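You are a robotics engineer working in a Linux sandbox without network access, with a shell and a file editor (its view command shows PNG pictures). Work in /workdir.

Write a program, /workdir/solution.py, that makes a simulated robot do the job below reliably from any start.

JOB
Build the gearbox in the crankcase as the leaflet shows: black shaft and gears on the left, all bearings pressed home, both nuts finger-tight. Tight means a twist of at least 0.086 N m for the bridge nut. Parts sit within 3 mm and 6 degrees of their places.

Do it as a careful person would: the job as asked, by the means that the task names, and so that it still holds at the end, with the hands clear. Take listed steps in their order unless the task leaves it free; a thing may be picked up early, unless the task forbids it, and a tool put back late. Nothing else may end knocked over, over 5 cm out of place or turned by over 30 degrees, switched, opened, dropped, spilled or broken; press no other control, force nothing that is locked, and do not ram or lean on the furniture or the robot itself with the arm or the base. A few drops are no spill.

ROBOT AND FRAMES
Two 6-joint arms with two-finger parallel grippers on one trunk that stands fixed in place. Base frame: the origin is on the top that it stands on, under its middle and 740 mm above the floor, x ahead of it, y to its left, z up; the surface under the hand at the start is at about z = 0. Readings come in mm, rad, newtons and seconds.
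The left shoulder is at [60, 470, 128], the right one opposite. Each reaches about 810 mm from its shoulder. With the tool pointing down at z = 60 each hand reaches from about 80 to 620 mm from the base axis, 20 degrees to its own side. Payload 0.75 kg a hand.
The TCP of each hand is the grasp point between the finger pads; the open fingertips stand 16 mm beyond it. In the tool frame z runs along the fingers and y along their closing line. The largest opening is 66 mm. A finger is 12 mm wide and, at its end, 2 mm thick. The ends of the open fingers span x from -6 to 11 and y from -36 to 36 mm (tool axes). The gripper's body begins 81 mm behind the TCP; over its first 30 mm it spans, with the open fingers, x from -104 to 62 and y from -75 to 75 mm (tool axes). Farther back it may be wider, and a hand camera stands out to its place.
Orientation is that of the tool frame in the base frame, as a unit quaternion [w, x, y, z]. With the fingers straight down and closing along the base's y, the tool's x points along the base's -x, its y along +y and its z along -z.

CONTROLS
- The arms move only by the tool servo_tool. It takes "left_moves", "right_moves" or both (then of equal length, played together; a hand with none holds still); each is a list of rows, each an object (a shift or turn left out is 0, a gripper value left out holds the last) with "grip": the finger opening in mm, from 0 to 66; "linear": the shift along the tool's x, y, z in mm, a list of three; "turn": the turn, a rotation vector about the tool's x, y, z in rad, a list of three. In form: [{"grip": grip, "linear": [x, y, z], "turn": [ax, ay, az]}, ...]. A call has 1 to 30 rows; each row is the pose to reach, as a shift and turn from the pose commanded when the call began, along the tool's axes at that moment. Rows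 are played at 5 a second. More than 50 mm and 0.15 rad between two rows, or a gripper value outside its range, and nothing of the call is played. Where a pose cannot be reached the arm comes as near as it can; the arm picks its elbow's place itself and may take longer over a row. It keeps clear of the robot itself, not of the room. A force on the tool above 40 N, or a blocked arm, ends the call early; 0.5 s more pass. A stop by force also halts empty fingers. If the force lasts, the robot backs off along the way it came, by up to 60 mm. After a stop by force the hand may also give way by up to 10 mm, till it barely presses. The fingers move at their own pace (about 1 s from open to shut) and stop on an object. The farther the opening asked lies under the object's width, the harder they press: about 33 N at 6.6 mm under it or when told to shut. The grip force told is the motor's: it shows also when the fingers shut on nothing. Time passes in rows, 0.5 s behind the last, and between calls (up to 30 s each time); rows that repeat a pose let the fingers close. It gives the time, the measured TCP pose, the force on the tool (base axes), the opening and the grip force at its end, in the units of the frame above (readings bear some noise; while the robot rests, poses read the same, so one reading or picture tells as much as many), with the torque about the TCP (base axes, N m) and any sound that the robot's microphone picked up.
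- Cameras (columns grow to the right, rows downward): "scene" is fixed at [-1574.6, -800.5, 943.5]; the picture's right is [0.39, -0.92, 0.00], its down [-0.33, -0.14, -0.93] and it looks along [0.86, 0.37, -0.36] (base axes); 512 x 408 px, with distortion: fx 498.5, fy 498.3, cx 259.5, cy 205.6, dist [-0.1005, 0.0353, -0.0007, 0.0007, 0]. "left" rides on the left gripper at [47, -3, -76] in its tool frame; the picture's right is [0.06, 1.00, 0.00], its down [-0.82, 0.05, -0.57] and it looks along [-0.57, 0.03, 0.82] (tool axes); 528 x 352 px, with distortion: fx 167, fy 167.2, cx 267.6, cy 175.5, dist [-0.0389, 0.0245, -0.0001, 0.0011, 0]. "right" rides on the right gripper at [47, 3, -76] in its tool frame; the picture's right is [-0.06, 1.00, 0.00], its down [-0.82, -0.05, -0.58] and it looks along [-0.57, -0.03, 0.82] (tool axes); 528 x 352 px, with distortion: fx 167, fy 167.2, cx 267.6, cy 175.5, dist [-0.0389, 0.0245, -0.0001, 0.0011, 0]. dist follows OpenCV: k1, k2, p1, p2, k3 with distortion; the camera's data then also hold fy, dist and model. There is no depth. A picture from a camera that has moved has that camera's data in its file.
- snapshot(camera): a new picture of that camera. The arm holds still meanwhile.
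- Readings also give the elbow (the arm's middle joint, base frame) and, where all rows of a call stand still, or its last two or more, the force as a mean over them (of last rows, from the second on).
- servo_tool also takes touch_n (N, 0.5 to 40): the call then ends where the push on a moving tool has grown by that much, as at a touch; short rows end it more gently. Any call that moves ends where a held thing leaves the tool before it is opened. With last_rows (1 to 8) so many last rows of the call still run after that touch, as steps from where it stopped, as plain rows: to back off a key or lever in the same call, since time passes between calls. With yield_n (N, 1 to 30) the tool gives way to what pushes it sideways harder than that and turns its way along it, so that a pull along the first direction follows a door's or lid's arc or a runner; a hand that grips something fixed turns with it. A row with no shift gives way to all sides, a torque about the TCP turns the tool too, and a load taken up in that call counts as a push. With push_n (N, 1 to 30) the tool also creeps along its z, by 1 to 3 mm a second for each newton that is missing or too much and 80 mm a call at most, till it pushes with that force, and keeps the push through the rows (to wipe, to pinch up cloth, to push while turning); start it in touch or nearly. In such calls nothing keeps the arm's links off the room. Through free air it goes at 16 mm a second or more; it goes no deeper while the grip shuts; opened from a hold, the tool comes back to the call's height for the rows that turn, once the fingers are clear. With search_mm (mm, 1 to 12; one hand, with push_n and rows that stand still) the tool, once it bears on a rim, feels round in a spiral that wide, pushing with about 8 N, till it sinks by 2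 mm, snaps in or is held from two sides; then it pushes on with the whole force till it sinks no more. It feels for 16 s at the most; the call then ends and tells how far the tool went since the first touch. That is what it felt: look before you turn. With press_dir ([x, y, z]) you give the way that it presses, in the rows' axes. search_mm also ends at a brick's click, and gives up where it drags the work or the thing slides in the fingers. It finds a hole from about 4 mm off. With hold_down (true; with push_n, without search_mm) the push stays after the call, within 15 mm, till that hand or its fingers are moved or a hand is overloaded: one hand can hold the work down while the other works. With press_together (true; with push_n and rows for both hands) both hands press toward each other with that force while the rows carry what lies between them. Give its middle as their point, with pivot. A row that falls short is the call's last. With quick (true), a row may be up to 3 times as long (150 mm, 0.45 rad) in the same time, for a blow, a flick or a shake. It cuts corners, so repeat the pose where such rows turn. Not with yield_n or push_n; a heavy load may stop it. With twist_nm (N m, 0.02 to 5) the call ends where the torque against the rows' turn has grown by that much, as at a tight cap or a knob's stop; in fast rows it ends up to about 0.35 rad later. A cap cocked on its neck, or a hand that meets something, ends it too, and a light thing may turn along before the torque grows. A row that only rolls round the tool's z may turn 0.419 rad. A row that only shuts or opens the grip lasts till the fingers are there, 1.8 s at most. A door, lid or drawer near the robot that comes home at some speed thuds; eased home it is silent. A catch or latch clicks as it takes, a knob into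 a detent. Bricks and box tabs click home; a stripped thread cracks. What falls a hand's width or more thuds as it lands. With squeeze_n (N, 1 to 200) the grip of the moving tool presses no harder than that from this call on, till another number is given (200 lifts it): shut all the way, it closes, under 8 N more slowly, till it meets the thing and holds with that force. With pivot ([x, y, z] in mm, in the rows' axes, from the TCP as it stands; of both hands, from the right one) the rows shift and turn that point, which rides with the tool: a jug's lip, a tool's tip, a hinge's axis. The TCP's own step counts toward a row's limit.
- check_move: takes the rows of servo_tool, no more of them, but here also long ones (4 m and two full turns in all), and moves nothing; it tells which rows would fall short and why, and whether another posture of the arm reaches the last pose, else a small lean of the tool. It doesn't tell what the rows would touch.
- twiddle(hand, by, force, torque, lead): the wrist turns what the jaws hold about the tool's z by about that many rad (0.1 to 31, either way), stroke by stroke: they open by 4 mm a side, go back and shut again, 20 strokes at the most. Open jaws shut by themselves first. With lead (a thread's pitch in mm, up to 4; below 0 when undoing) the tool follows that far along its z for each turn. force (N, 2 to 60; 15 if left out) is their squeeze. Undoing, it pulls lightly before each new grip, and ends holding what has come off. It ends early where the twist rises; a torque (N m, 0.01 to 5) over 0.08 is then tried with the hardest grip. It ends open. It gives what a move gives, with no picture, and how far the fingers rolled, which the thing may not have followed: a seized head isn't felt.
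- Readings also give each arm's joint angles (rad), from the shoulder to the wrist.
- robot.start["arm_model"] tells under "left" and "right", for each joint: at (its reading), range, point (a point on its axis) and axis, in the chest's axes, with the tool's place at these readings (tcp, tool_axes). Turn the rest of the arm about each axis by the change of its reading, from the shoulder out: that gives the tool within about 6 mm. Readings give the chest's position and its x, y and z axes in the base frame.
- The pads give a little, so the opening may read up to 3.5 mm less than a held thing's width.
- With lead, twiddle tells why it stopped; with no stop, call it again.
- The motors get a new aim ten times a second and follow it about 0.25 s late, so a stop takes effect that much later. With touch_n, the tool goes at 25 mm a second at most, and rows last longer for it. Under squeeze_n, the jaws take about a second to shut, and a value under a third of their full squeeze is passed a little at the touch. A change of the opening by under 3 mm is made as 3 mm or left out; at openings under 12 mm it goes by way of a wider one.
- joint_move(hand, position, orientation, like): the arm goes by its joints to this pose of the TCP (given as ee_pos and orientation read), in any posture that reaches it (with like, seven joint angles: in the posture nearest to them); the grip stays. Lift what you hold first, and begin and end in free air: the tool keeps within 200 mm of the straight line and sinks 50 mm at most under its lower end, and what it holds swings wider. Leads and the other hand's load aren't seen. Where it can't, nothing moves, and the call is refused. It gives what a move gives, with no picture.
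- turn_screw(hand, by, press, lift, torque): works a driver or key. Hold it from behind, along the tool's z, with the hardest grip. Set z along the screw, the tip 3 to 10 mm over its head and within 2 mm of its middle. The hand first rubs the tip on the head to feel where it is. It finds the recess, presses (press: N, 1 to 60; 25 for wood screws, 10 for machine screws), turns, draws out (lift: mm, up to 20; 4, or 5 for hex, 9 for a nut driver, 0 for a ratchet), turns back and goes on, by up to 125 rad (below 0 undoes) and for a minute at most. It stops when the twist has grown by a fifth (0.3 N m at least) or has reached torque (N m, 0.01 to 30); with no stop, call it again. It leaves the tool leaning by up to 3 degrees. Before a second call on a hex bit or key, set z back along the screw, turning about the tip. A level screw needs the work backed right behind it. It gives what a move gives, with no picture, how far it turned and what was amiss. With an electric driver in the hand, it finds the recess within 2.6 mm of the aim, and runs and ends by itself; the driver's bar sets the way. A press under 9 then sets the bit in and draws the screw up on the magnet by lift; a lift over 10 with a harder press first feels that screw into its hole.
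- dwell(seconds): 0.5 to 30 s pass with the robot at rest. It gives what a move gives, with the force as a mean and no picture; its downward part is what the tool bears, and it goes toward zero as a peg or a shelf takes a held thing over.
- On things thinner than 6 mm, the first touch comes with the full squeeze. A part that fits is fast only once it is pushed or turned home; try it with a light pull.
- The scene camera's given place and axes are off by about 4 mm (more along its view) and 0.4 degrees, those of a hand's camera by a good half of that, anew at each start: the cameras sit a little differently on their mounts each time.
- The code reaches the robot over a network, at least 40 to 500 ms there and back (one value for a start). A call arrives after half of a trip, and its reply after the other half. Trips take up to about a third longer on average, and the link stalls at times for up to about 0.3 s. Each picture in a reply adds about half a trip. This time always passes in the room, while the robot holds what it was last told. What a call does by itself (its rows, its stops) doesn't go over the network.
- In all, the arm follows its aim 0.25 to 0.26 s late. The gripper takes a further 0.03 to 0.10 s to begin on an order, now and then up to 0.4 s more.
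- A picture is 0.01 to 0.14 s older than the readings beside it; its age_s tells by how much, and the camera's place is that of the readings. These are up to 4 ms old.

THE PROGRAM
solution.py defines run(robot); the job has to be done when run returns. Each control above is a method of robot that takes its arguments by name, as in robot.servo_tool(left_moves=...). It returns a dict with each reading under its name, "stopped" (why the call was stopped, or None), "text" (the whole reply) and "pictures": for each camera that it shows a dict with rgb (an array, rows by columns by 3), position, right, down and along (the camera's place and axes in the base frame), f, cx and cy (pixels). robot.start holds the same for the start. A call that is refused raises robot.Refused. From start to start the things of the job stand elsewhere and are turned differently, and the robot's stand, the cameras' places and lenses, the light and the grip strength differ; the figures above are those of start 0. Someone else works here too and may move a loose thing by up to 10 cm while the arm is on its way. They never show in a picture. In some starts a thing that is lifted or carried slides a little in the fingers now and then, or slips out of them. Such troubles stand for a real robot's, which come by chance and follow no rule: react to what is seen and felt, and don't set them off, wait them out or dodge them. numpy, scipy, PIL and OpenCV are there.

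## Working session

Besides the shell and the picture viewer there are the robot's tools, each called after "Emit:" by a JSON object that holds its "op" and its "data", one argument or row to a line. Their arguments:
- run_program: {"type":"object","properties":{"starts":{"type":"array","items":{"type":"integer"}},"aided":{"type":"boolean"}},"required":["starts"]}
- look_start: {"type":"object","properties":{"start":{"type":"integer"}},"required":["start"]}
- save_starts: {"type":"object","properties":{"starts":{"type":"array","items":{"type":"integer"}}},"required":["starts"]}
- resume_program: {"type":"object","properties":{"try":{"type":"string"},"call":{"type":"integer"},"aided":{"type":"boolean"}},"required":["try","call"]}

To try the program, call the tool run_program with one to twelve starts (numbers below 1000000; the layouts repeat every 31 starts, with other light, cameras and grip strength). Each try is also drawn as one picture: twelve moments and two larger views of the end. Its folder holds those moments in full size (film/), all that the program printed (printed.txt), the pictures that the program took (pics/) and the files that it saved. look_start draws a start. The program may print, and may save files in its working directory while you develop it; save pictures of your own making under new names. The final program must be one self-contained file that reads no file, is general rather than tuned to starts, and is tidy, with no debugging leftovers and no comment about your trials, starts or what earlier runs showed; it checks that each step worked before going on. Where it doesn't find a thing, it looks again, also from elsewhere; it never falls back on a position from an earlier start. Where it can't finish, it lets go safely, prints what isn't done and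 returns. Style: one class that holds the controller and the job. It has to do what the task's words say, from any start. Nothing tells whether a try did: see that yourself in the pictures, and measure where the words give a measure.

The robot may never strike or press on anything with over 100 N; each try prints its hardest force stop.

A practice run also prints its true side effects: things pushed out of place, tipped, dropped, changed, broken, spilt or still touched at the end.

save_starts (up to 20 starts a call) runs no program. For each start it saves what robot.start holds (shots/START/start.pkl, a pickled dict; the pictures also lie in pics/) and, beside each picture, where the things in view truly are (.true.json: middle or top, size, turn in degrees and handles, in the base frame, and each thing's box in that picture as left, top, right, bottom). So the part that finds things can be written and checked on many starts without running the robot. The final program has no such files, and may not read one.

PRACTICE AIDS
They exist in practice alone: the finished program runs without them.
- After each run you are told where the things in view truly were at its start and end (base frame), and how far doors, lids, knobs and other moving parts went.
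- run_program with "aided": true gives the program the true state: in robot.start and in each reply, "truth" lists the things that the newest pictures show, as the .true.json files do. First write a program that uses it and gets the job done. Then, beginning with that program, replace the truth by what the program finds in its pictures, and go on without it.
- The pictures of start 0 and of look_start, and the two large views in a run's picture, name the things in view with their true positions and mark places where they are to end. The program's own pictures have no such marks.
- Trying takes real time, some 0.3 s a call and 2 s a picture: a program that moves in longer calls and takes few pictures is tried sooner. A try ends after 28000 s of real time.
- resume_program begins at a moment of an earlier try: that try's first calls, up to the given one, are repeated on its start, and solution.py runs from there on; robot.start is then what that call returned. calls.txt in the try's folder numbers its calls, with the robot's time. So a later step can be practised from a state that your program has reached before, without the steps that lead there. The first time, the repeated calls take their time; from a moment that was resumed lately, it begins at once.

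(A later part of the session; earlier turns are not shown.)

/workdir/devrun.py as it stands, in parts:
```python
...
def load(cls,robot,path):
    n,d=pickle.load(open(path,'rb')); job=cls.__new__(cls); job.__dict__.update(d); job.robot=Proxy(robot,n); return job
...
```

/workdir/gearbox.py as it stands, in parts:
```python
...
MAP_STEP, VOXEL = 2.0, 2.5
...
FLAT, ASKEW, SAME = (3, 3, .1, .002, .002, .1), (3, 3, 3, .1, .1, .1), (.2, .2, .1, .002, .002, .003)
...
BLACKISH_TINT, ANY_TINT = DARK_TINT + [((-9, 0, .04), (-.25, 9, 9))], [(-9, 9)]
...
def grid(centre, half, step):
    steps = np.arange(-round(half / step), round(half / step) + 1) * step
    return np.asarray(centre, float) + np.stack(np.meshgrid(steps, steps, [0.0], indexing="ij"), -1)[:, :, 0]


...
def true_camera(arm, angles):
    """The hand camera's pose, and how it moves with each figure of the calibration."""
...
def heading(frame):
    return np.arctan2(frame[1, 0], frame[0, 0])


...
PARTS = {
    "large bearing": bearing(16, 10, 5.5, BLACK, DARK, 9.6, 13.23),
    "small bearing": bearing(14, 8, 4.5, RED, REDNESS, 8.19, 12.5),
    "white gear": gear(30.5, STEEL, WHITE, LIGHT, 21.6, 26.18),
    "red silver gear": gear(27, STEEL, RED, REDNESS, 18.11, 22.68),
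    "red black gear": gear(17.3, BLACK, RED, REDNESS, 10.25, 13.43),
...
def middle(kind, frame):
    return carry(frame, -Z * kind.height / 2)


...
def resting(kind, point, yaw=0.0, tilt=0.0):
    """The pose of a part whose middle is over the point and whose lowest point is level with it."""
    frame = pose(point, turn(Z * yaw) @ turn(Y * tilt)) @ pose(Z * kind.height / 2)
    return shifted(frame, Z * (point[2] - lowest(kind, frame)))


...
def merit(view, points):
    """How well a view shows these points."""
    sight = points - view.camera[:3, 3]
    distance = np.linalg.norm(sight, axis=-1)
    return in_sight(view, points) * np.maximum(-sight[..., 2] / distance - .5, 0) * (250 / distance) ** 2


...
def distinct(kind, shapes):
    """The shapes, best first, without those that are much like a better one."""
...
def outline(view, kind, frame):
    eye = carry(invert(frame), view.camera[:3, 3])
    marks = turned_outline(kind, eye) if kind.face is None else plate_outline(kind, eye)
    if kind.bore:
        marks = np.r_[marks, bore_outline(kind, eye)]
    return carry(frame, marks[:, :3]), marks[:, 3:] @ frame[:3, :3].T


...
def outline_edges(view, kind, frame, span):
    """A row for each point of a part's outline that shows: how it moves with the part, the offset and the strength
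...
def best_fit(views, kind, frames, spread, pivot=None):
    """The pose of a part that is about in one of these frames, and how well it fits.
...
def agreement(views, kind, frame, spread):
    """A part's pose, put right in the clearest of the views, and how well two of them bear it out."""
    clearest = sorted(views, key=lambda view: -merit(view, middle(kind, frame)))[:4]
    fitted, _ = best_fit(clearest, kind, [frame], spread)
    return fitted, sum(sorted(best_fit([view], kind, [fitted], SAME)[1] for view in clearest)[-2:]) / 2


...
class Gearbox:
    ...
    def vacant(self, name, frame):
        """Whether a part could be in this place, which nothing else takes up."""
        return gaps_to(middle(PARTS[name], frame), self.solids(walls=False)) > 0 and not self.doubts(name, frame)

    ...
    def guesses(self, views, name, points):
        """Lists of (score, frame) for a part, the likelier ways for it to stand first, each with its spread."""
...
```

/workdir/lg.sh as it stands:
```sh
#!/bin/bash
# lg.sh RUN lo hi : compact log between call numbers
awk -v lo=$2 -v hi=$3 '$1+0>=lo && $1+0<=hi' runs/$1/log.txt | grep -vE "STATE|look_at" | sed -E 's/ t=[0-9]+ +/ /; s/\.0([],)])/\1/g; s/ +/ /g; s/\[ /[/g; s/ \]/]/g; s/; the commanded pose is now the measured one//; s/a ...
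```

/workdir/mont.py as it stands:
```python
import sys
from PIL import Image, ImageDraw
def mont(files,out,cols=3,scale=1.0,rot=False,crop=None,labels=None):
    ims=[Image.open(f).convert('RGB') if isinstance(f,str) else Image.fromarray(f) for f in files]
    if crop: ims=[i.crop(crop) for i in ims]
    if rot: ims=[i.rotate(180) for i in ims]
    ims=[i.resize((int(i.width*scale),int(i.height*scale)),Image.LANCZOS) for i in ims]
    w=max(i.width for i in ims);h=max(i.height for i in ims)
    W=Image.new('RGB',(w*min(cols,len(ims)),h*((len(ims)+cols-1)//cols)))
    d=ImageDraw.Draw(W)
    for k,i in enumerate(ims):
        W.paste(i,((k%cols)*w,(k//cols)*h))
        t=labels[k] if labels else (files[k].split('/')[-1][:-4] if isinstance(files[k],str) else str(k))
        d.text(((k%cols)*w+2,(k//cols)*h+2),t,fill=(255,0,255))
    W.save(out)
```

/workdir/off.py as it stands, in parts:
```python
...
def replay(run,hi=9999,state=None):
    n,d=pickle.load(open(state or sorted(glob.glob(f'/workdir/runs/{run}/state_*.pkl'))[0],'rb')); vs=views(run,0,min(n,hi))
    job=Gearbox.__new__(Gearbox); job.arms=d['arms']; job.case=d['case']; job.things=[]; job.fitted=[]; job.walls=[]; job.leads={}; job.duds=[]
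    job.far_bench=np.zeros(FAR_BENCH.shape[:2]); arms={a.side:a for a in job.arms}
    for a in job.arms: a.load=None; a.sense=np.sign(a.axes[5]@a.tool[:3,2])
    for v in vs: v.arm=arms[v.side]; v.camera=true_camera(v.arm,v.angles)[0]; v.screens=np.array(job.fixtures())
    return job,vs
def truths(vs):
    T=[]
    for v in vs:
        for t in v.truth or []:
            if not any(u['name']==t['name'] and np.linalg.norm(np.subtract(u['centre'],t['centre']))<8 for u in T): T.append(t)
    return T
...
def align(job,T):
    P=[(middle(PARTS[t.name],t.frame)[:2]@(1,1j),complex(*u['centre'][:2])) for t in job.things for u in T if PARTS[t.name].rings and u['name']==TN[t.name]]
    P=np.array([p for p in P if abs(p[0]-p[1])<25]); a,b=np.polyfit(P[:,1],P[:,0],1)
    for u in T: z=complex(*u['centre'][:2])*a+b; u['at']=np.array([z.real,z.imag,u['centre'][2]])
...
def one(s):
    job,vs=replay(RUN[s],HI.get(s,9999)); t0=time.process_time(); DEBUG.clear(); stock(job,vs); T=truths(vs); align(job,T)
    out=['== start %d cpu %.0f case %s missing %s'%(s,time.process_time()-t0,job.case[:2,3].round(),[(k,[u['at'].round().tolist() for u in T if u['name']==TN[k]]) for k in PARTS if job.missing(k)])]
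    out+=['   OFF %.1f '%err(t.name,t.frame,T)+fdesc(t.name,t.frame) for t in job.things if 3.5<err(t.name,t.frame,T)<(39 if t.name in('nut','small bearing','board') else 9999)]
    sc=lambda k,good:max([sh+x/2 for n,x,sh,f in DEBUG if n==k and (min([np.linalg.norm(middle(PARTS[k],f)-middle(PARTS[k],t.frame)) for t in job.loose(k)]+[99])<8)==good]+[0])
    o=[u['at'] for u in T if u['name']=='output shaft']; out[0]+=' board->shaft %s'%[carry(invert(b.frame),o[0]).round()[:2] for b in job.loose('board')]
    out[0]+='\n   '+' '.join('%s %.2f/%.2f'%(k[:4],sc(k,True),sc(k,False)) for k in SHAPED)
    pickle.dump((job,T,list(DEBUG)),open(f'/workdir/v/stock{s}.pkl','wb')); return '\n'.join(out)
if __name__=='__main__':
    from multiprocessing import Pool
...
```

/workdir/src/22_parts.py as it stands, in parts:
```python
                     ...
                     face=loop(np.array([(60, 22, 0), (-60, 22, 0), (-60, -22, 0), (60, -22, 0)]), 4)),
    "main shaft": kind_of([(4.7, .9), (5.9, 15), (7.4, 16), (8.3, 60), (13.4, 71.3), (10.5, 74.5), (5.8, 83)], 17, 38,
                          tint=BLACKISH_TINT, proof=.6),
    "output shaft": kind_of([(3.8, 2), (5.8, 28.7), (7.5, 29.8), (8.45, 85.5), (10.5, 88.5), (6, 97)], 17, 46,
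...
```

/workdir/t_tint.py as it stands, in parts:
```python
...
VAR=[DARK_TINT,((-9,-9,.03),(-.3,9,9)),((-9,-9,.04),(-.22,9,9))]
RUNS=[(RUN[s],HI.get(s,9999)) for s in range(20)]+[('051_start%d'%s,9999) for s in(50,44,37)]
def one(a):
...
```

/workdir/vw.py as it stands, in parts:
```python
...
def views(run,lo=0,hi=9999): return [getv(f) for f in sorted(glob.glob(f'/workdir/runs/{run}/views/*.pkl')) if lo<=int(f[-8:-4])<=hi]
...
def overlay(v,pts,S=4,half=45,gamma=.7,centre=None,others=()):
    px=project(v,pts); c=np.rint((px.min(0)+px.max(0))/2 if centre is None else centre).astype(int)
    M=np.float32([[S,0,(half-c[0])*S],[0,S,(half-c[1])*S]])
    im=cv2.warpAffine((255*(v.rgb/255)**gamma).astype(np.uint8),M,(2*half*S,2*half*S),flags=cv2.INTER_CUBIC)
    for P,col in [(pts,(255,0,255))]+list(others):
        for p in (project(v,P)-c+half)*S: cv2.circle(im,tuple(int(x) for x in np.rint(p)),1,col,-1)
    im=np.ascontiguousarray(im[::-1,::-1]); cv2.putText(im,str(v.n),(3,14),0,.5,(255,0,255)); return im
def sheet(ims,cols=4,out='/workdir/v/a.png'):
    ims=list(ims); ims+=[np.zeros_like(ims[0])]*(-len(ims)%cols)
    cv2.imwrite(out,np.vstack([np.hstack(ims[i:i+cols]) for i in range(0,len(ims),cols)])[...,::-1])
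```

```bash
cd /workdir; cat > t1.py <<'E'
from vw import *
n,d=pickle.load(open('runs/056_start75/state_0091.pkl','rb'))
vs=views('056_start75',0,130)
k=PARTS['main shaft']; f=resting(k,np.array([404,358.5,7.5]))
print([(t.name,t.frame[:3,3],heading(t.frame)) for t in d['things'] if t.name in('board','output shaft')],d['leads'])
arms={a.side:a for a in d['arms']}
for v in vs:
    if v.n<=91: v.camera=true_camera(arms[v.side],v.angles)[0]
vs=sorted([v for v in vs if v.n<=91],key=lambda v:-merit(v,middle(k,f)))[:4]+[v for v in vs if 118<v.n<=130][:4]
ims=[]
for v in vs:
    p,n=outline(v,k,f); ims.append(overlay(v,p,S=3,half=45))
    r=outline_edges(v,k,f,1.5)
    print(v.n,v.camera[:3,3],'%.2f'%best_fit([v],k,[f],SAME)[1], 'shown %.2f filled %.2f strong %.2f near %.2f'%(len(r)/len(p),r[:,8].mean(),(r[:,7]>.06).mean(),(np.abs(r[:,6])<.6).mean()))
sheet(ims,cols=4)
E
python3 t1.py; ./lg.sh 056_start75 330 800 150 | sed -E 's/\(\[[0-9, -]+, 5\], [0-9]+, [-0-9]+\),? ?//' | head -30
```

```text
[('board', array([400.21, 323.85,  16.  ]), np.float64(1.448985344512037)), ('output shaft', array([395.9 , 289.15, 104.5 ]), np.float64(-1.177253106599721e-09))] {'board': [], 'bridge': [array([ 200.59, -617.04,    0.  ]), array([ 306.95, -562.86,    0.  ])], 'sprocket': [], 'main shaft': [array([404.18, 358.75,   0.  ]), array([ 397.94, -554.91,    0.  ])], 'output shaft': [array([404.22, 359.2 ,   0.  ])], 'spacer': [], 'nut': [array([ 157.49, -596.99,    0.  ]), array([ 258.46, -589.18,    0.  ])]}
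30 [365.36 360.44 234.57] 0.40 shown 1.00 filled 0.46 strong 0.95 near 0.64
32 [406.54 374.19 243.19] 0.57 shown 1.00 filled 0.52 strong 1.00 near 0.56
28 [349.06 227.6  238.42] 0.39 shown 0.74 filled 0.66 strong 1.00 near 0.66
41 [297.74 457.39 237.58] 0.54 shown 0.83 filled 0.70 strong 1.00 near 0.72
122 [493.67 428.37 206.96] 0.46 shown 1.00 filled 0.78 strong 0.99 near 0.64
124 [365.6  467.3  206.94] 0.53 shown 1.00 filled 0.73 strong 1.00 near 0.74
126 [288.26 355.93 208.17] 0.49 shown 1.00 filled 0.68 strong 1.00 near 0.72
128 [370.5  246.7  202.05] 0.48 shown 1.00 filled 0.85 strong 1.00 near 0.68
330 strays 320 main shaft [320. 225. 45.4] 125 cpu 153 0.41 [322.2 285.9 48.3] tilt 165 yaw 55 ; 0.41 [319. 306.9 49.5] tilt 24 yaw 130 ; 0.38 [330.6 
345 strays 330 main shaft [320. 0. 45.4] 125 cpu 176 0.70 [349. 99.6 49.1] tilt 173 yaw -98 ; 0.70 [345.8 86.2 38.2] tilt 84 yaw -98 ; 0.68 [346.4 69.
356 strays 345 main shaft [349. 99.6 49.1] 18 cpu 15 0.72 [347.7 97.3 49.1] tilt 171 yaw -90 ; 0.64 [354.7 97.4 47.6] tilt 35 yaw -84 ; 0.63 [347.4 84
367 strays 356 main shaft [345.8 86.2 38.2] 18 cpu 15 0.72 [345.9 85.4 38.9] tilt 81 yaw -100 ; 0.57 [348.1 81.9 33.4] tilt 98 yaw 82 ; 0.50 [357.2 10
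378 strays 367 main shaft [346.4 69.7 42.4] 18 cpu 15 0.62 [347. 70.3 40.8] tilt 138 yaw 79 ; 0.55 [347.2 85.8 34.2] tilt 85 yaw -95 ; 0.51 [353.5 73.
378 BEGIN clear_fallen main shaft 21
378 OK clear_fallen main shaft 21 cpu 0 
378 scan main shaft 2
405 strays 394 main shaft [404.2 358.7 45.4] 125 cpu 195 0.88 [404.2 358.4 52.9] tilt 0 yaw 162 ; 0.64 [289.8 283.2 32.1] tilt 71 yaw 8 ; 0.61 [304.6 
417 strays 405 main shaft [404.2 358.4 52.9] 18 cpu 16 0.99 [404.4 358.8 52.1] tilt 0 yaw 143 ; 0.54 [399.1 357.8 58.6] tilt 169 yaw 60 ; 0.43 [386. 3
427 strays 417 main shaft [289.8 283.2 32.1] 18 cpu 15 0.53 [289.4 283.7 30.8] tilt 76 yaw 11 ; 0.43 [290.1 271.3 34.] tilt 97 yaw 177 ; 0.43 [300.1 2
436 strays 427 main shaft [304.6 276. 26.6] 18 cpu 15 0.63 [302.3 274.3 29.5] tilt 89 yaw -176 ; 0.51 [319.8 292.5 50.9] tilt 13 yaw -168 ; 0.47 [321.
447 strays 436 main shaft [397.9 -554.9 45.4] 125 cpu 214 0.59 [474.4 -618.7 17.3] tilt 107 yaw -153 ; 0.57 [480.8 -617.4 34.8] tilt 35 yaw 40 ; 0.52 
460 strays 447 main shaft [474.4 -618.7 17.3] 18 cpu 14 0.66 [465.1 -638.3 12.8] tilt 109 yaw -11 ; 0.63 [472. -621.9 22.3] tilt 116 yaw -153 ; 0.60 [
474 strays 460 main shaft [480.8 -617.4 34.8] 18 cpu 15 0.66 [480. -619.2 37.] tilt 38 yaw 44 ; 0.65 [497.1 -636.6 22.7] tilt 118 yaw -167 ; 0.58 [473
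488 strays 474 main shaft [319.4 150.3 45.4] 125 cpu 188 0.58 [356. 104.9 49.5] tilt 23 yaw -83 ; 0.51 [355. 108.8 48.1] tilt 165 yaw -106 ; 0.50 [347
499 strays 488 main shaft [356. 104.9 49.5] 18 cpu 15 0.72 [349.7 98.5 53.9] tilt 35 yaw -75 ; 0.63 [356.6 106.6 41.2] tilt 168 yaw -172 ; 0.54 [346.8
499 scan main shaft 27
618 strays 608 main shaft [320. 225. 45.4] 125 cpu 163 0.55 [317.9 307. 47.5] tilt 25 yaw 132 ; 0.42 [324.4 287.2 49.3] tilt 168 yaw 61 ; 0.39 [324.1 
633 strays 618 main shaft [320. 0. 45.4] 125 cpu 173 0.76 [353.6 106.4 38.2] tilt 154 yaw 61 ; 0.66 [346.8 69.1 42.3] tilt 139 yaw 86 ; 0.61 [355.4 85
644 strays 633 main shaft [353.6 106.4 38.2] 18 cpu 15 0.70 [353.4 107.1 32.3] tilt 153 yaw 63 ; 0.53 [347.3 90.2 34.2] tilt 73 yaw 97 ; 0.53 [361.4 1
655 strays 644 main shaft [346.8 69.1 42.3] 18 cpu 14 0.63 [347.2 67.9 42.1] tilt 138 yaw 81 ; 0.59 [347.4 87.2 34.3] tilt 123 yaw -100 ; 0.54 [350.1 
666 strays 655 main shaft [355.4 85.4 32.8] 18 cpu 15 0.63 [352.5 84.9 30.6] tilt 89 yaw -127 ; 0.55 [345.6 88.8 39.4] tilt 84 yaw 94 ; 0.50 [362.7 10
666 BEGIN fit large bearing -21
666 take left large bearing [338.4 411.4 5.] tilt 0 yaw -0 grip yaw -0.52 lean 0.00
669 FAILURE the large bearing is not where it was []
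669 BEGIN fit large bearing -21
669 scan large bearing 1
673 take left large bearing [323.5 495.3 5.] tilt 0 yaw -0 grip yaw 0.26 lean 0.00
680 width 30.7
```

View /workdir/v/a.png

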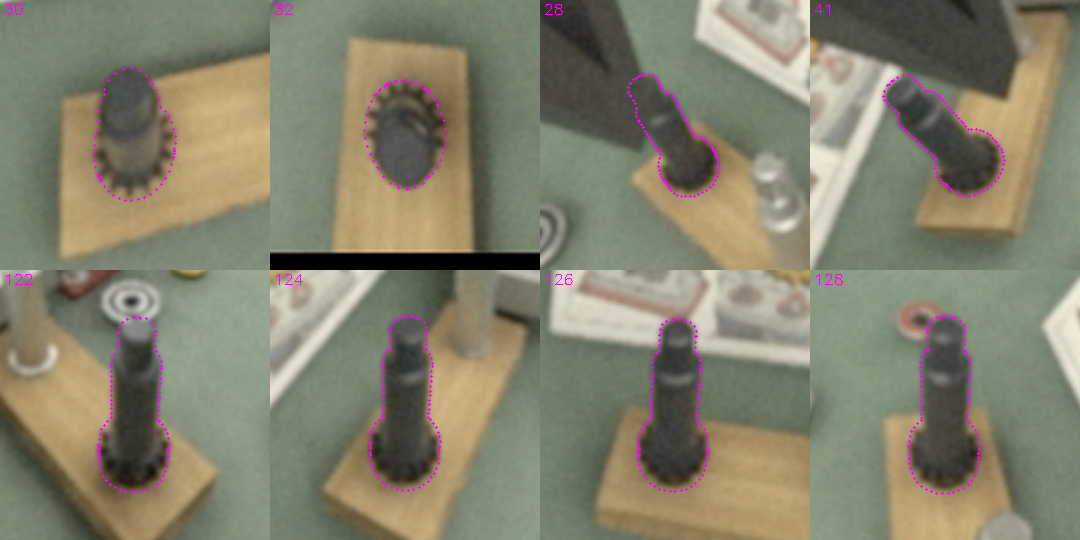

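```bash
cd /workdir; cat > t_sc.py <<'E'
import re,glob,numpy as np,collections
R=collections.defaultdict(list)
for f in sorted(glob.glob('runs/05[1-9]_*/log.txt')+glob.glob('runs/06*/log.txt')):
    for l in open(f):
        m=re.match(r'\d+ t=\d+\s+strays \d+ ([a-z ]+?) \[.*?\] (\d+) cpu \d+ ([\d.]+)\s+\[(.*?)\].*TRUE (.*)',l)
        if m and m[2]=='18':
            p=np.array(m[4].split(),float); T=eval(m[5]); d=min([np.linalg.norm(p-t[0]) for t in T]+[999])
            R[m[1],'T' if d<11 else 'F' if d<999 else '?'].append(float(m[3]))
for k in sorted(R):
    v=sorted(R[k]); print(k,len(v),' '.join('%.2f'%x for x in (v[:14] if k[1]=='T' else v[::-1][:14])))
E
python3 t_sc.py; for s in 62 64 65 66 69 71 72 74 77 78 81; do grep -H EXPLORED runs/056_start$s/log.txt | sed -E 's/runs.056_//; s/.log.txt.*missing//'; done | tr '\n' ' '
```

```text
('blue black gear', 'T') 2 1.62 1.69
('blue silver gear', 'T') 1 1.67
('bridge', 'F') 17 0.72 0.70 0.67 0.54 0.53 0.52 0.51 0.51 0.50 0.47 0.47 0.45 0.42 0.40
('bridge', 'T') 4 0.70 0.71 0.71 1.34
('large bearing', 'T') 2 1.60 1.62
('main shaft', '?') 5 0.66 0.59 0.58 0.56 0.51
('main shaft', 'F') 55 0.77 0.73 0.72 0.72 0.72 0.70 0.70 0.70 0.70 0.70 0.69 0.69 0.68 0.67
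('main shaft', 'T') 11 0.82 0.84 0.84 0.88 0.94 0.94 0.98 0.99 1.08 1.11 1.23
('nut', '?') 1 1.25
('output shaft', 'F') 198 1.35 1.33 1.33 1.14 0.85 0.81 0.81 0.80 0.80 0.79 0.78 0.78 0.78 0.78
('output shaft', 'T') 1 1.27
('red black gear', 'T') 3 1.70 1.73 1.73
('small bearing', 'F') 3 1.73 1.64 1.56
('small bearing', 'T') 3 1.25 1.71 1.71
('spacer', 'T') 6 0.96 1.02 1.04 1.17 1.18 1.32
('sprocket', 'T') 1 1.18
('yellow black gear', 'T') 1 1.73
('yellow silver gear', 'T') 2 1.71 1.73
start62 ['nut'] start64 [] start65 [] start66 [] start69 [] start71 [] start72 [] start74 [] start77 ['blue silver gear'] start78 [] start81 ['nut', 'main shaft'] 
```

```bash
cd /workdir; grep -E "strays|scan|FAIL" runs/056_start81/log.txt | sed -E 's/ +/ /g; s/yaw [-0-9]+//g; s/\.0([],)])/\1/g' | cut -c1-200 | head -30
```

```text
89 t=228 scan main shaft 2
113 t=340 strays 104 main shaft [ 413.9 -755.7 45.4] 125 cpu 174 0.55 [ 488.8 -821.5 40.1] tilt 8  ; 0.52 [ 515.4 -831.6 15.4] tilt 68  ; 0.48 [ 509.1 -830.2 21.6] tilt 118  TRUE [([556, 163, 42], 0, 
120 t=385 strays 113 main shaft [ 488.8 -821.5 40.1] 18 cpu 12 0.51 [ 475.6 -837.8 31.8] tilt 33  ; 0.47 [ 492.1 -839.8 26.3] tilt 62  ; 0.46 [ 475.4 -837.3 13.7] tilt 108  TRUE [([556, 163, 42], 0, -
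129 t=417 strays 120 main shaft [ 406.8 -756. 45.4] 125 cpu 166 0.54 [ 509.8 -831.1 16.3] tilt 67  ; 0.49 [ 504.5 -830.5 23.2] tilt 118  ; 0.47 [ 459.3 -832.2 18.4] tilt 65  TRUE [([556, 163, 42], 0, 
142 t=482 strays 129 main shaft [323.3 -52.2 45.4] 125 cpu 196 0.61 [352.2 -98.4 61.8] tilt 52  ; 0.58 [365.2 -93.8 65.8] tilt 36  ; 0.54 [ 348.2 -113.9 28.7] tilt 128  TRUE [([556, 163, 42], 0, -100)
153 t=539 strays 142 main shaft [352.2 -98.4 61.8] 18 cpu 11 0.59 [351.4 -98.6 60.6] tilt 54  ; 0.55 [ 348.2 -103.8 50.1] tilt 133  ; 0.55 [ 351. -113. 33.] tilt 71  TRUE [([556, 163, 42], 0, -100)]
164 t=576 strays 153 main shaft [365.2 -93.8 65.8] 18 cpu 13 0.53 [364.3 -93. 66.1] tilt 35  ; 0.51 [ 355. -104. 55.5] tilt 48  ; 0.48 [353.2 -81.7 36.1] tilt 175  TRUE [([556, 163, 42], 0, -100)]
164 t=576 scan main shaft 27
200 t=741 scan nut 2
222 t=792 strays 212 nut [ 176. -405.3 45.4] 125 cpu 26 1.27 [ 176.4 -405.8 4.8] tilt 21  ; 1.27 [ 176.6 -406.2 3.4] tilt 136  ; 1.26 [ 175.5 -405.5 3.1] tilt 129  TRUE [([177, -404, 5], 0, 133)]
231 t=840 strays 222 nut [ 176.4 -405.8 4.8] 18 cpu 3 1.25 [ 176.5 -405.7 5.3] tilt 13  ; 1.22 [ 176.3 -405.9 2.7] tilt 157  ; 1.13 [ 176.4 -404.4 4.2] tilt 58  TRUE []
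682 t=1593 FAILURE the small bearing is not where it was [([334, 166, 4], 0, -66), ([146, 52, 4], 0, 88)]
682 t=1593 scan small bearing 1
```

```bash
cd /workdir; grep -hE "strays [0-9]+ output shaft .* 18 cpu [0-9]+ 1\.[13]" runs/051_*/log.txt | sed -E 's/ +/ /g' | cut -c1-120,200-330; cat > t_ms.py <<'E'
from off import *
RUNS=[('056_start%d'%s,95) for s in(81,75,62,64,65,66,69,71,72,74,77,78)]+[('051_start%d'%s,95) for s in(50,44,37,48)]
K=PARTS['main shaft']; P0=list(K.profile)
def one(a):
    job,vs=replay(*a); T=truths(vs); n,d=pickle.load(open(sorted(glob.glob(f'/workdir/runs/{a[0]}/state_*.pkl'))[0],'rb'))
    job.things=[t for t in d['things'] if t.name!='main shaft']; align(job,T); base=list(job.things)
    bench=grid((350,0,0),760,MAP_STEP); bench=bench[np.abs(bench[:,0,0]-350)<330]; out='%-12s'%a[0]
    G=[(sp,list(islice((s for s in distinct(K,sh) if job.vacant('main shaft',s[1])),10))) for sp,sh in job.guesses(vs,'main shaft',bench)]
    known=lambda p:min([np.linalg.norm(p-u['at']) for u in T if u['name']=='main shaft']+[99])<9
    for r in(13.4,12.7,12.1):
        K.profile=[(r if p[0]==13.4 else p[0],p[1]) for p in P0]; L=[]
        for sp,sh in G:
            for sc,f in sh:
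                f,share=agreement(vs,K,f,sp); L.append((share+sc/2,share,sc,known(middle(K,f)),middle(K,f).round()))
        t=max([l for l in L if l[3]]+[(0,0,0)],key=lambda l:l[0]); f=max([l for l in L if not l[3]],key=lambda l:l[0])
        out+=' | T %.2f (%.2f %.2f) F %.2f (%.2f)'%(*t[:3],*f[:2])
    K.profile=P0
    return out+' %s'%f[4]
if __name__=='__main__':
    from multiprocessing import Pool
    with Pool(2) as p:
        for o in p.imap(one,RUNS): print(o,flush=True)
E
timeout 575 python3 t_ms.py
```

```text
1088 t=4078 strays 1077 output shaft [ 93.6 609. 44.9] 18 cpu 17 1.14 [108.5 601.2 51.3] tilt 178 yaw 105 ; 0.75 [109.9 8.0, 119.0, 39.0], 92, 5.0)]
1116 t=4196 strays 1105 output shaft [112.9 600.3 52.1] 18 cpu 17 1.35 [113.5 597.2 55.3] tilt 177 yaw -153 ; 1.00 [115.308.0, 119.0, 39.0], 92, 5.0)]
1144 t=4314 strays 1133 output shaft [111. 605.2 58.7] 18 cpu 18 1.33 [114.2 600. 55.2] tilt 179 yaw 131 ; 0.83 [117. 600, 119.0, 39.0], 92, 5.0)]
1172 t=4433 strays 1161 output shaft [118.5 600. 53.1] 18 cpu 17 1.33 [115.6 595.3 55.7] tilt 176 yaw -134 ; 0.40 [110.7308.0, 119.0, 39.0], 92, 5.0)]
056_start81  | T 0.00 (0.00 0.00) F 0.83 (0.56) | T 0.00 (0.00 0.00) F 0.83 (0.49) | T 0.00 (0.00 0.00) F 0.84 (0.58) [578. 141.  13.]
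056_start75  | T 0.86 (0.56 0.60) F 0.66 (0.39) | T 1.22 (0.92 0.60) F 0.67 (0.43) | T 1.17 (0.87 0.60) F 0.66 (0.42) [ 140. -603.    6.]
056_start62  | T 1.24 (0.88 0.71) F 0.85 (0.53) | T 1.27 (0.91 0.71) F 0.83 (0.51) | T 1.17 (0.81 0.71) F 0.82 (0.50) [ 118. -663.    7.]
056_start64  | T 1.13 (0.87 0.51) F 0.86 (0.54) | T 1.22 (0.96 0.51) F 0.89 (0.57) | T 1.12 (0.86 0.51) F 0.92 (0.68) [ 153. -596.   12.]
056_start65  | T 1.13 (0.83 0.60) F 0.70 (0.46) | T 1.20 (0.90 0.60) F 0.74 (0.52) | T 1.14 (0.84 0.60) F 0.71 (0.48) [ 164. -596.   10.]
056_start66  | T 1.13 (0.82 0.63) F 0.65 (0.36) | T 1.12 (0.81 0.63) F 0.69 (0.41) | T 1.08 (0.76 0.63) F 0.69 (0.43) [ 138. -607.    7.]
056_start69  | T 1.07 (0.77 0.60) F 0.67 (0.38) | T 1.21 (0.91 0.60) F 0.69 (0.40) | T 1.13 (0.83 0.60) F 0.71 (0.42) [ 143. -608.   13.]
056_start71  | T 1.00 (0.71 0.59) F 0.71 (0.49) | T 1.21 (0.91 0.59) F 0.73 (0.52) | T 1.15 (0.85 0.59) F 0.74 (0.53) [480. 223.  21.]
056_start72  | T 1.15 (0.83 0.65) F 0.84 (0.51) | T 1.25 (0.93 0.65) F 0.84 (0.51) | T 1.25 (0.92 0.65) F 0.80 (0.47) [ 117. -664.    6.]
056_start74  | T 1.20 (0.93 0.54) F 0.78 (0.54) | T 1.24 (0.98 0.54) F 0.73 (0.49) | T 1.21 (0.94 0.54) F 0.72 (0.49) [ 137. -706.  -16.]
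056_start77  | T 1.21 (0.89 0.64) F 0.75 (0.47) | T 1.23 (0.91 0.64) F 0.76 (0.47) | T 1.21 (0.89 0.64) F 0.72 (0.44) [ 135. -615.   11.]
056_start78  | T 1.12 (0.81 0.63) F 0.79 (0.45) | T 1.22 (0.90 0.63) F 0.80 (0.47) | T 1.19 (0.87 0.63) F 0.80 (0.47) [ 415. -751.   10.]
051_start50  | T 0.00 (0.00 0.00) F 0.84 (0.53) | T 0.00 (0.00 0.00) F 0.81 (0.51) | T 0.00 (0.00 0.00) F 0.84 (0.53) [ 441. -756.   13.]
051_start44  | T 1.04 (0.74 0.60) F 0.61 (0.39) | T 1.22 (0.92 0.60) F 0.62 (0.40) | T 1.11 (0.81 0.60) F 0.60 (0.38) [ 160. -595.   12.]
051_start37  | T 1.13 (0.83 0.60) F 0.77 (0.44) | T 1.25 (0.95 0.60) F 0.73 (0.41) | T 1.17 (0.87 0.60) F 0.77 (0.44) [ 452. -753.   12.]
051_start48  | T 1.02 (0.66 0.71) F 0.87 (0.52) | T 1.22 (0.87 0.71) F 0.86 (0.51) | T 1.21 (0.85 0.71) F 0.86 (0.51) [ 406. -756.   11.]
```

```bash
cd /workdir; cat > t1.py <<'E'
from vw import *
vs=views('051_start44',1106,1116)[:3]+sorted(views('056_start64',0,91),key=lambda v:-merit(v,np.array([150,-596,10.])))[:1]+sorted(views('056_start81',0,91),key=lambda v:-merit(v,np.array([558,161,42.])))[:4]
P=[(113.5,597,55)]*3+[(150,-596,10)]+[(558,161,42)]*4
sheet([overlay(v,np.array([p],float),S=2,half=65) for v,p in zip(vs,P)],cols=4)
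print([(v.n,v.camera[:3,3].round(),merit(v,np.array(p,float)).round(2)) for v,p in zip(vs,P)])
E
python3 t1.py; cat t_hand.py | head -50
```

```text
[(1107, array([209., 674., 211.]), np.float64(0.46)), (1110, array([ 74., 714., 215.]), np.float64(0.45)), (1112, array([114., 600., 252.]), np.float64(0.8)), (82, array([ 282., -552.,  241.]), np.float64(0.31)), (28, array([369., 359., 230.]), np.float64(0.04)), (12, array([263.,  -6., 258.]), np.float64(0.01)), (24, array([267., 307., 241.]), np.float64(0.01)), (4, array([281., 107., 263.]), np.float64(0.0))]
"""in-hand fit against truth, along/across line of sight"""
from vw import *
import gearbox as gb
from dev import TN
def cases(runs,names):
  out=[]
  for run in runs:
    for f in sorted(glob.glob(f'/workdir/runs/{run}/views/*.pkl')):
      d=pickle.load(open(f,'rb')); a=d['arm']
      if a.load is None or a.load.name not in names or not d['truth']: continue
      v=getv(f); v.run=run
      if fixed(v)<2: continue
      v.name=a.load.name; v.tool=v.camera@invert(true_mount(a)); v.f0=v.tool@a.held
      y0=CASEY[int(run.split('start')[1])%31]
      v.toworld=pose((276.2,y0,0))@invert(v.case)
      ts=[t for t in v.truth if TN[v.name] in t['name'] and np.linalg.norm(t['centre']-carry(v.toworld,middle(PARTS[v.name],v.f0)))<12]
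      if ts: v.t=ts[0]; out.append(v)
  return out
CASEY={14:-150,5:0,2:150,10:50,3:150}
def lin_edges(power):
  def colour_edges(view, points, normals, span):
    steps = np.arange(-span - .5, span + .6, .25)
    line = points[:, None] + normals[:, None] * steps[:, None]
    rgb=(sample(view, view.rgb, line).clip(0)+20)**power
    colours = np.dstack([rgb.mean(2),rgb[...,0]-rgb[...,1],rgb[...,2]-rgb[...,1]])/rgb.mean((1,2),keepdims=True)/power* EDGE_WEIGHT
    slopes = np.linalg.norm(ndimage.gaussian_filter1d(colours, 2, axis=1, order=1, mode="nearest"), axis=2) * 4
    best = (slopes * (1 - .3 * (steps / span) ** 2)).argmax(1).clip(1, len(steps) - 2)
    before, here, after = (slopes[np.arange(len(points)), best + k] for k in (-1, 0, 1))
    offsets = steps[best] + np.clip(.25 * (after - before) / np.maximum(4 * here - 2 * before - 2 * after, 1e-6), -.3, .3)
    return offsets, here * (np.abs(offsets) < span)
  return colour_edges
def report(vs,fit):
  for name in sorted({v.name for v in vs}):
    E=[]
    for v in vs:
      if v.name!=name: continue
      k=PARTS[name]; f,sh=fit(v)
      if f is None: E.append([np.nan]*5); continue
      e=middle(k,f)-carry(invert(v.toworld),v.t['centre']); s=unit(middle(k,f)-v.camera[:3,3]); r=v.tool[:3,1]
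      E.append([e@s,e@np.cross(r,s),e@r,np.degrees(np.arccos(min(1,f[2,2])))-v.t['tilt'],sh])
    E=np.array(E); print('  %-18s n %d fail %d'%(name,len(E),np.isnan(E[:,0]).sum()),'mean',np.nanmean(E,0),'sd',np.nanstd(E,0))
if __name__=='__main__':
  vs=cases(['043_start5','043_start14','043_start2'],['main shaft','output shaft','spacer'])
  fit=lambda v:measure(v,PARTS[v.name],[v.f0],IN_HAND,v.tool[:3,:3])
  print('log'); report(vs,fit)
  for p in(1,1.6,2.2):
    gb.colour_edges=lin_edges(p); print(p); report(vs,fit)
```

View /workdir/v/a.png

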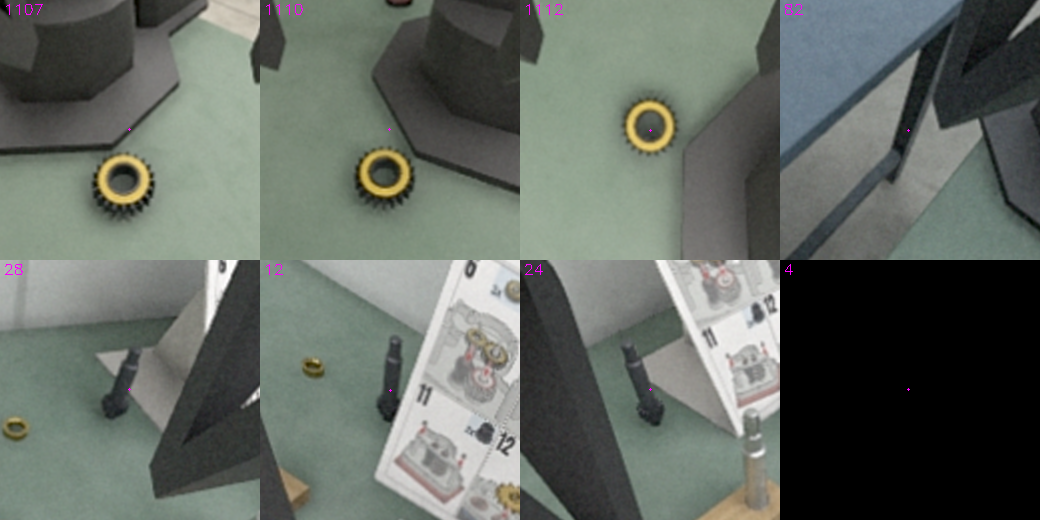

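```bash
cd /workdir; sed -i 's/(13.4, 71.3)/(12.7, 71.3)/; s/tint=BLACKISH_TINT, proof=.6)/tint=BLACKISH_TINT, sure=1, proof=.6)/' src/22_parts.py; python3 build.py; cat > t_ms.py <<'E'
from off import *
RUNS=[('056_start%d'%s,95) for s in(81,62,75,64,65,66,69,71,72,74,77,78)]+[('051_start%d'%s,95) for s in(50,44,37,48)]
VAR={'nut':[dict(),dict(tint=BLACKISH_TINT),dict(tint=[((-9,-9,.03),(-.3,9,9))]),dict(profile=[(6.3,.7),(6.8,8.2),(7.9,10)]),dict(bore=3.8),dict(bore=0)],
     'spacer':[dict()],'sprocket':[dict()],'bridge':[dict()],'output shaft':[dict()]}
def one(a):
    job,vs=replay(*a); T=truths(vs); n,d=pickle.load(open(sorted(glob.glob(f'/workdir/runs/{a[0]}/state_*.pkl'))[0],'rb'))
    n2,d2=pickle.load(open(sorted(glob.glob(f'/workdir/runs/{a[0]}/state_*.pkl'))[2],'rb'))
    job.things=d['things']; align(job,T)
    bench=grid((350,0,0),760,MAP_STEP); bench=bench[np.abs(bench[:,0,0]-350)<330]; out='%-3s'%a[0][9:]
    for name,var in VAR.items():
        K=PARTS[name]; K0=dict(K.__dict__); job.things=[t for t in d['things'] if t.name!=name]; out+=' || '
        true=[middle(K,t.frame) for t in d2['things'] if t.name==name]
        for v in var:
            K.__dict__.update(v); L=[]
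            for sp,sh in islice(job.guesses(vs,name,bench),1):
                for sc,f in islice((s for s in distinct(K,sh) if job.vacant(name,s[1])),10):
                    f,share=agreement(vs,K,f,sp); L.append((share+sc/2,middle(K,f)))
            t=min(max([s for s,p in L if np.linalg.norm(p-q)<9]+[0]) for q in true); f=max([s for s,p in L if min(np.linalg.norm(p-q) for q in true)>9]+[0])
            out+='%.2f/%.2f '%(t,f); K.__dict__.update(K0)
    return out
if __name__=='__main__':
    from multiprocessing import Pool
    print(list(VAR))
    with Pool(2) as p:
        for o in p.imap(one,RUNS): print(o,flush=True)
E
timeout 578 python3 t_ms.py
```

```text
['nut', 'spacer', 'sprocket', 'bridge', 'output shaft']
81  || 1.07/0.88 1.10/0.95 1.10/0.74 1.09/0.91 1.14/0.84 1.17/0.84  || 1.24/0.48  || 1.41/0.00  || 1.33/0.75  || 1.01/0.55 
62  || 1.08/0.79 1.19/0.83 1.14/0.76 1.09/0.79 1.20/0.80 1.31/0.83  || 1.16/0.00  || 1.36/0.00  || 1.34/0.79  || 1.19/0.65 
75  || 1.34/0.68 1.33/0.79 1.33/0.69 1.33/0.66 1.37/0.77 1.47/0.82  || 1.35/0.00  || 1.35/0.00  || 1.28/0.64  || 1.18/0.78 
64  || 1.17/0.72 1.23/0.72 1.22/0.70 1.15/0.65 1.21/0.67 1.37/0.72  || 1.41/0.44  || 1.42/0.00  || 1.42/0.70  || 1.20/0.54 
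65  || 1.40/0.78 1.39/0.79 1.38/0.72 1.41/0.73 1.43/0.78 1.47/0.78  || 0.94/0.00  || 1.12/0.00  || 1.32/0.67  || 1.09/0.49 
66  || 1.39/0.72 1.40/0.70 1.40/0.79 1.38/0.72 1.41/0.77 1.41/0.82  || 1.29/0.72  || 1.40/0.00  || 1.21/0.70  || 1.10/0.41 
69  || 1.38/0.65 1.37/0.64 1.37/0.68 1.37/0.65 1.42/0.65 1.48/0.72  || 1.01/0.00  || 1.14/0.00  || 1.16/0.62  || 1.18/0.00 
71  || 1.31/0.67 1.32/0.66 1.32/0.68 1.21/0.68 1.31/0.69 1.46/0.71  || 1.16/0.53  || 1.35/0.00  || 1.37/0.57  || 1.12/0.50 
72  || 1.29/0.72 1.33/0.86 1.32/0.81 1.29/0.73 1.30/0.68 1.44/0.94  || 1.11/0.00  || 1.42/0.00  || 1.33/0.69  || 1.19/0.41 
74  || 1.38/0.80 1.37/0.84 1.34/0.79 1.37/0.85 1.40/0.80 1.46/0.82  || 1.18/0.00  || 1.43/0.00  || 1.32/0.75  || 1.21/0.46 
77  || 1.36/0.83 1.41/0.85 1.28/0.68 1.18/0.82 1.29/0.85 1.42/0.88  || 1.25/0.00  || 1.15/0.00  || 1.32/0.66  || 1.21/0.43 
78  || 1.13/0.82 1.20/0.88 1.20/0.86 1.13/0.84 1.16/0.84 1.34/0.92  || 1.30/0.52  || 1.39/0.00  || 1.34/0.76  || 1.09/0.42 
50  || 0.95/0.88 1.03/0.88 1.03/0.80 1.02/0.85 1.05/0.91 1.03/0.93  || 1.23/0.00  || 1.40/0.00  || 1.31/0.74  || 1.03/0.51 
44  || 1.34/0.62 1.33/0.76 1.34/0.76 1.31/0.63 1.36/0.64 1.45/0.74  || 1.24/0.00  || 1.35/0.00  || 1.28/0.65  || 1.18/0.00 
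37  || 1.18/0.85 1.21/0.87 1.19/0.73 1.17/0.86 1.29/0.88 1.46/0.88  || 1.32/0.36  || 1.39/0.00  || 1.39/0.69  || 1.13/0.49 
48  || 1.13/0.94 1.16/0.77 1.15/0.72 1.12/0.77 1.19/0.95 1.28/0.96  || 1.17/0.52  || 1.39/0.00  || 1.40/0.68  || 1.18/0.46 
```

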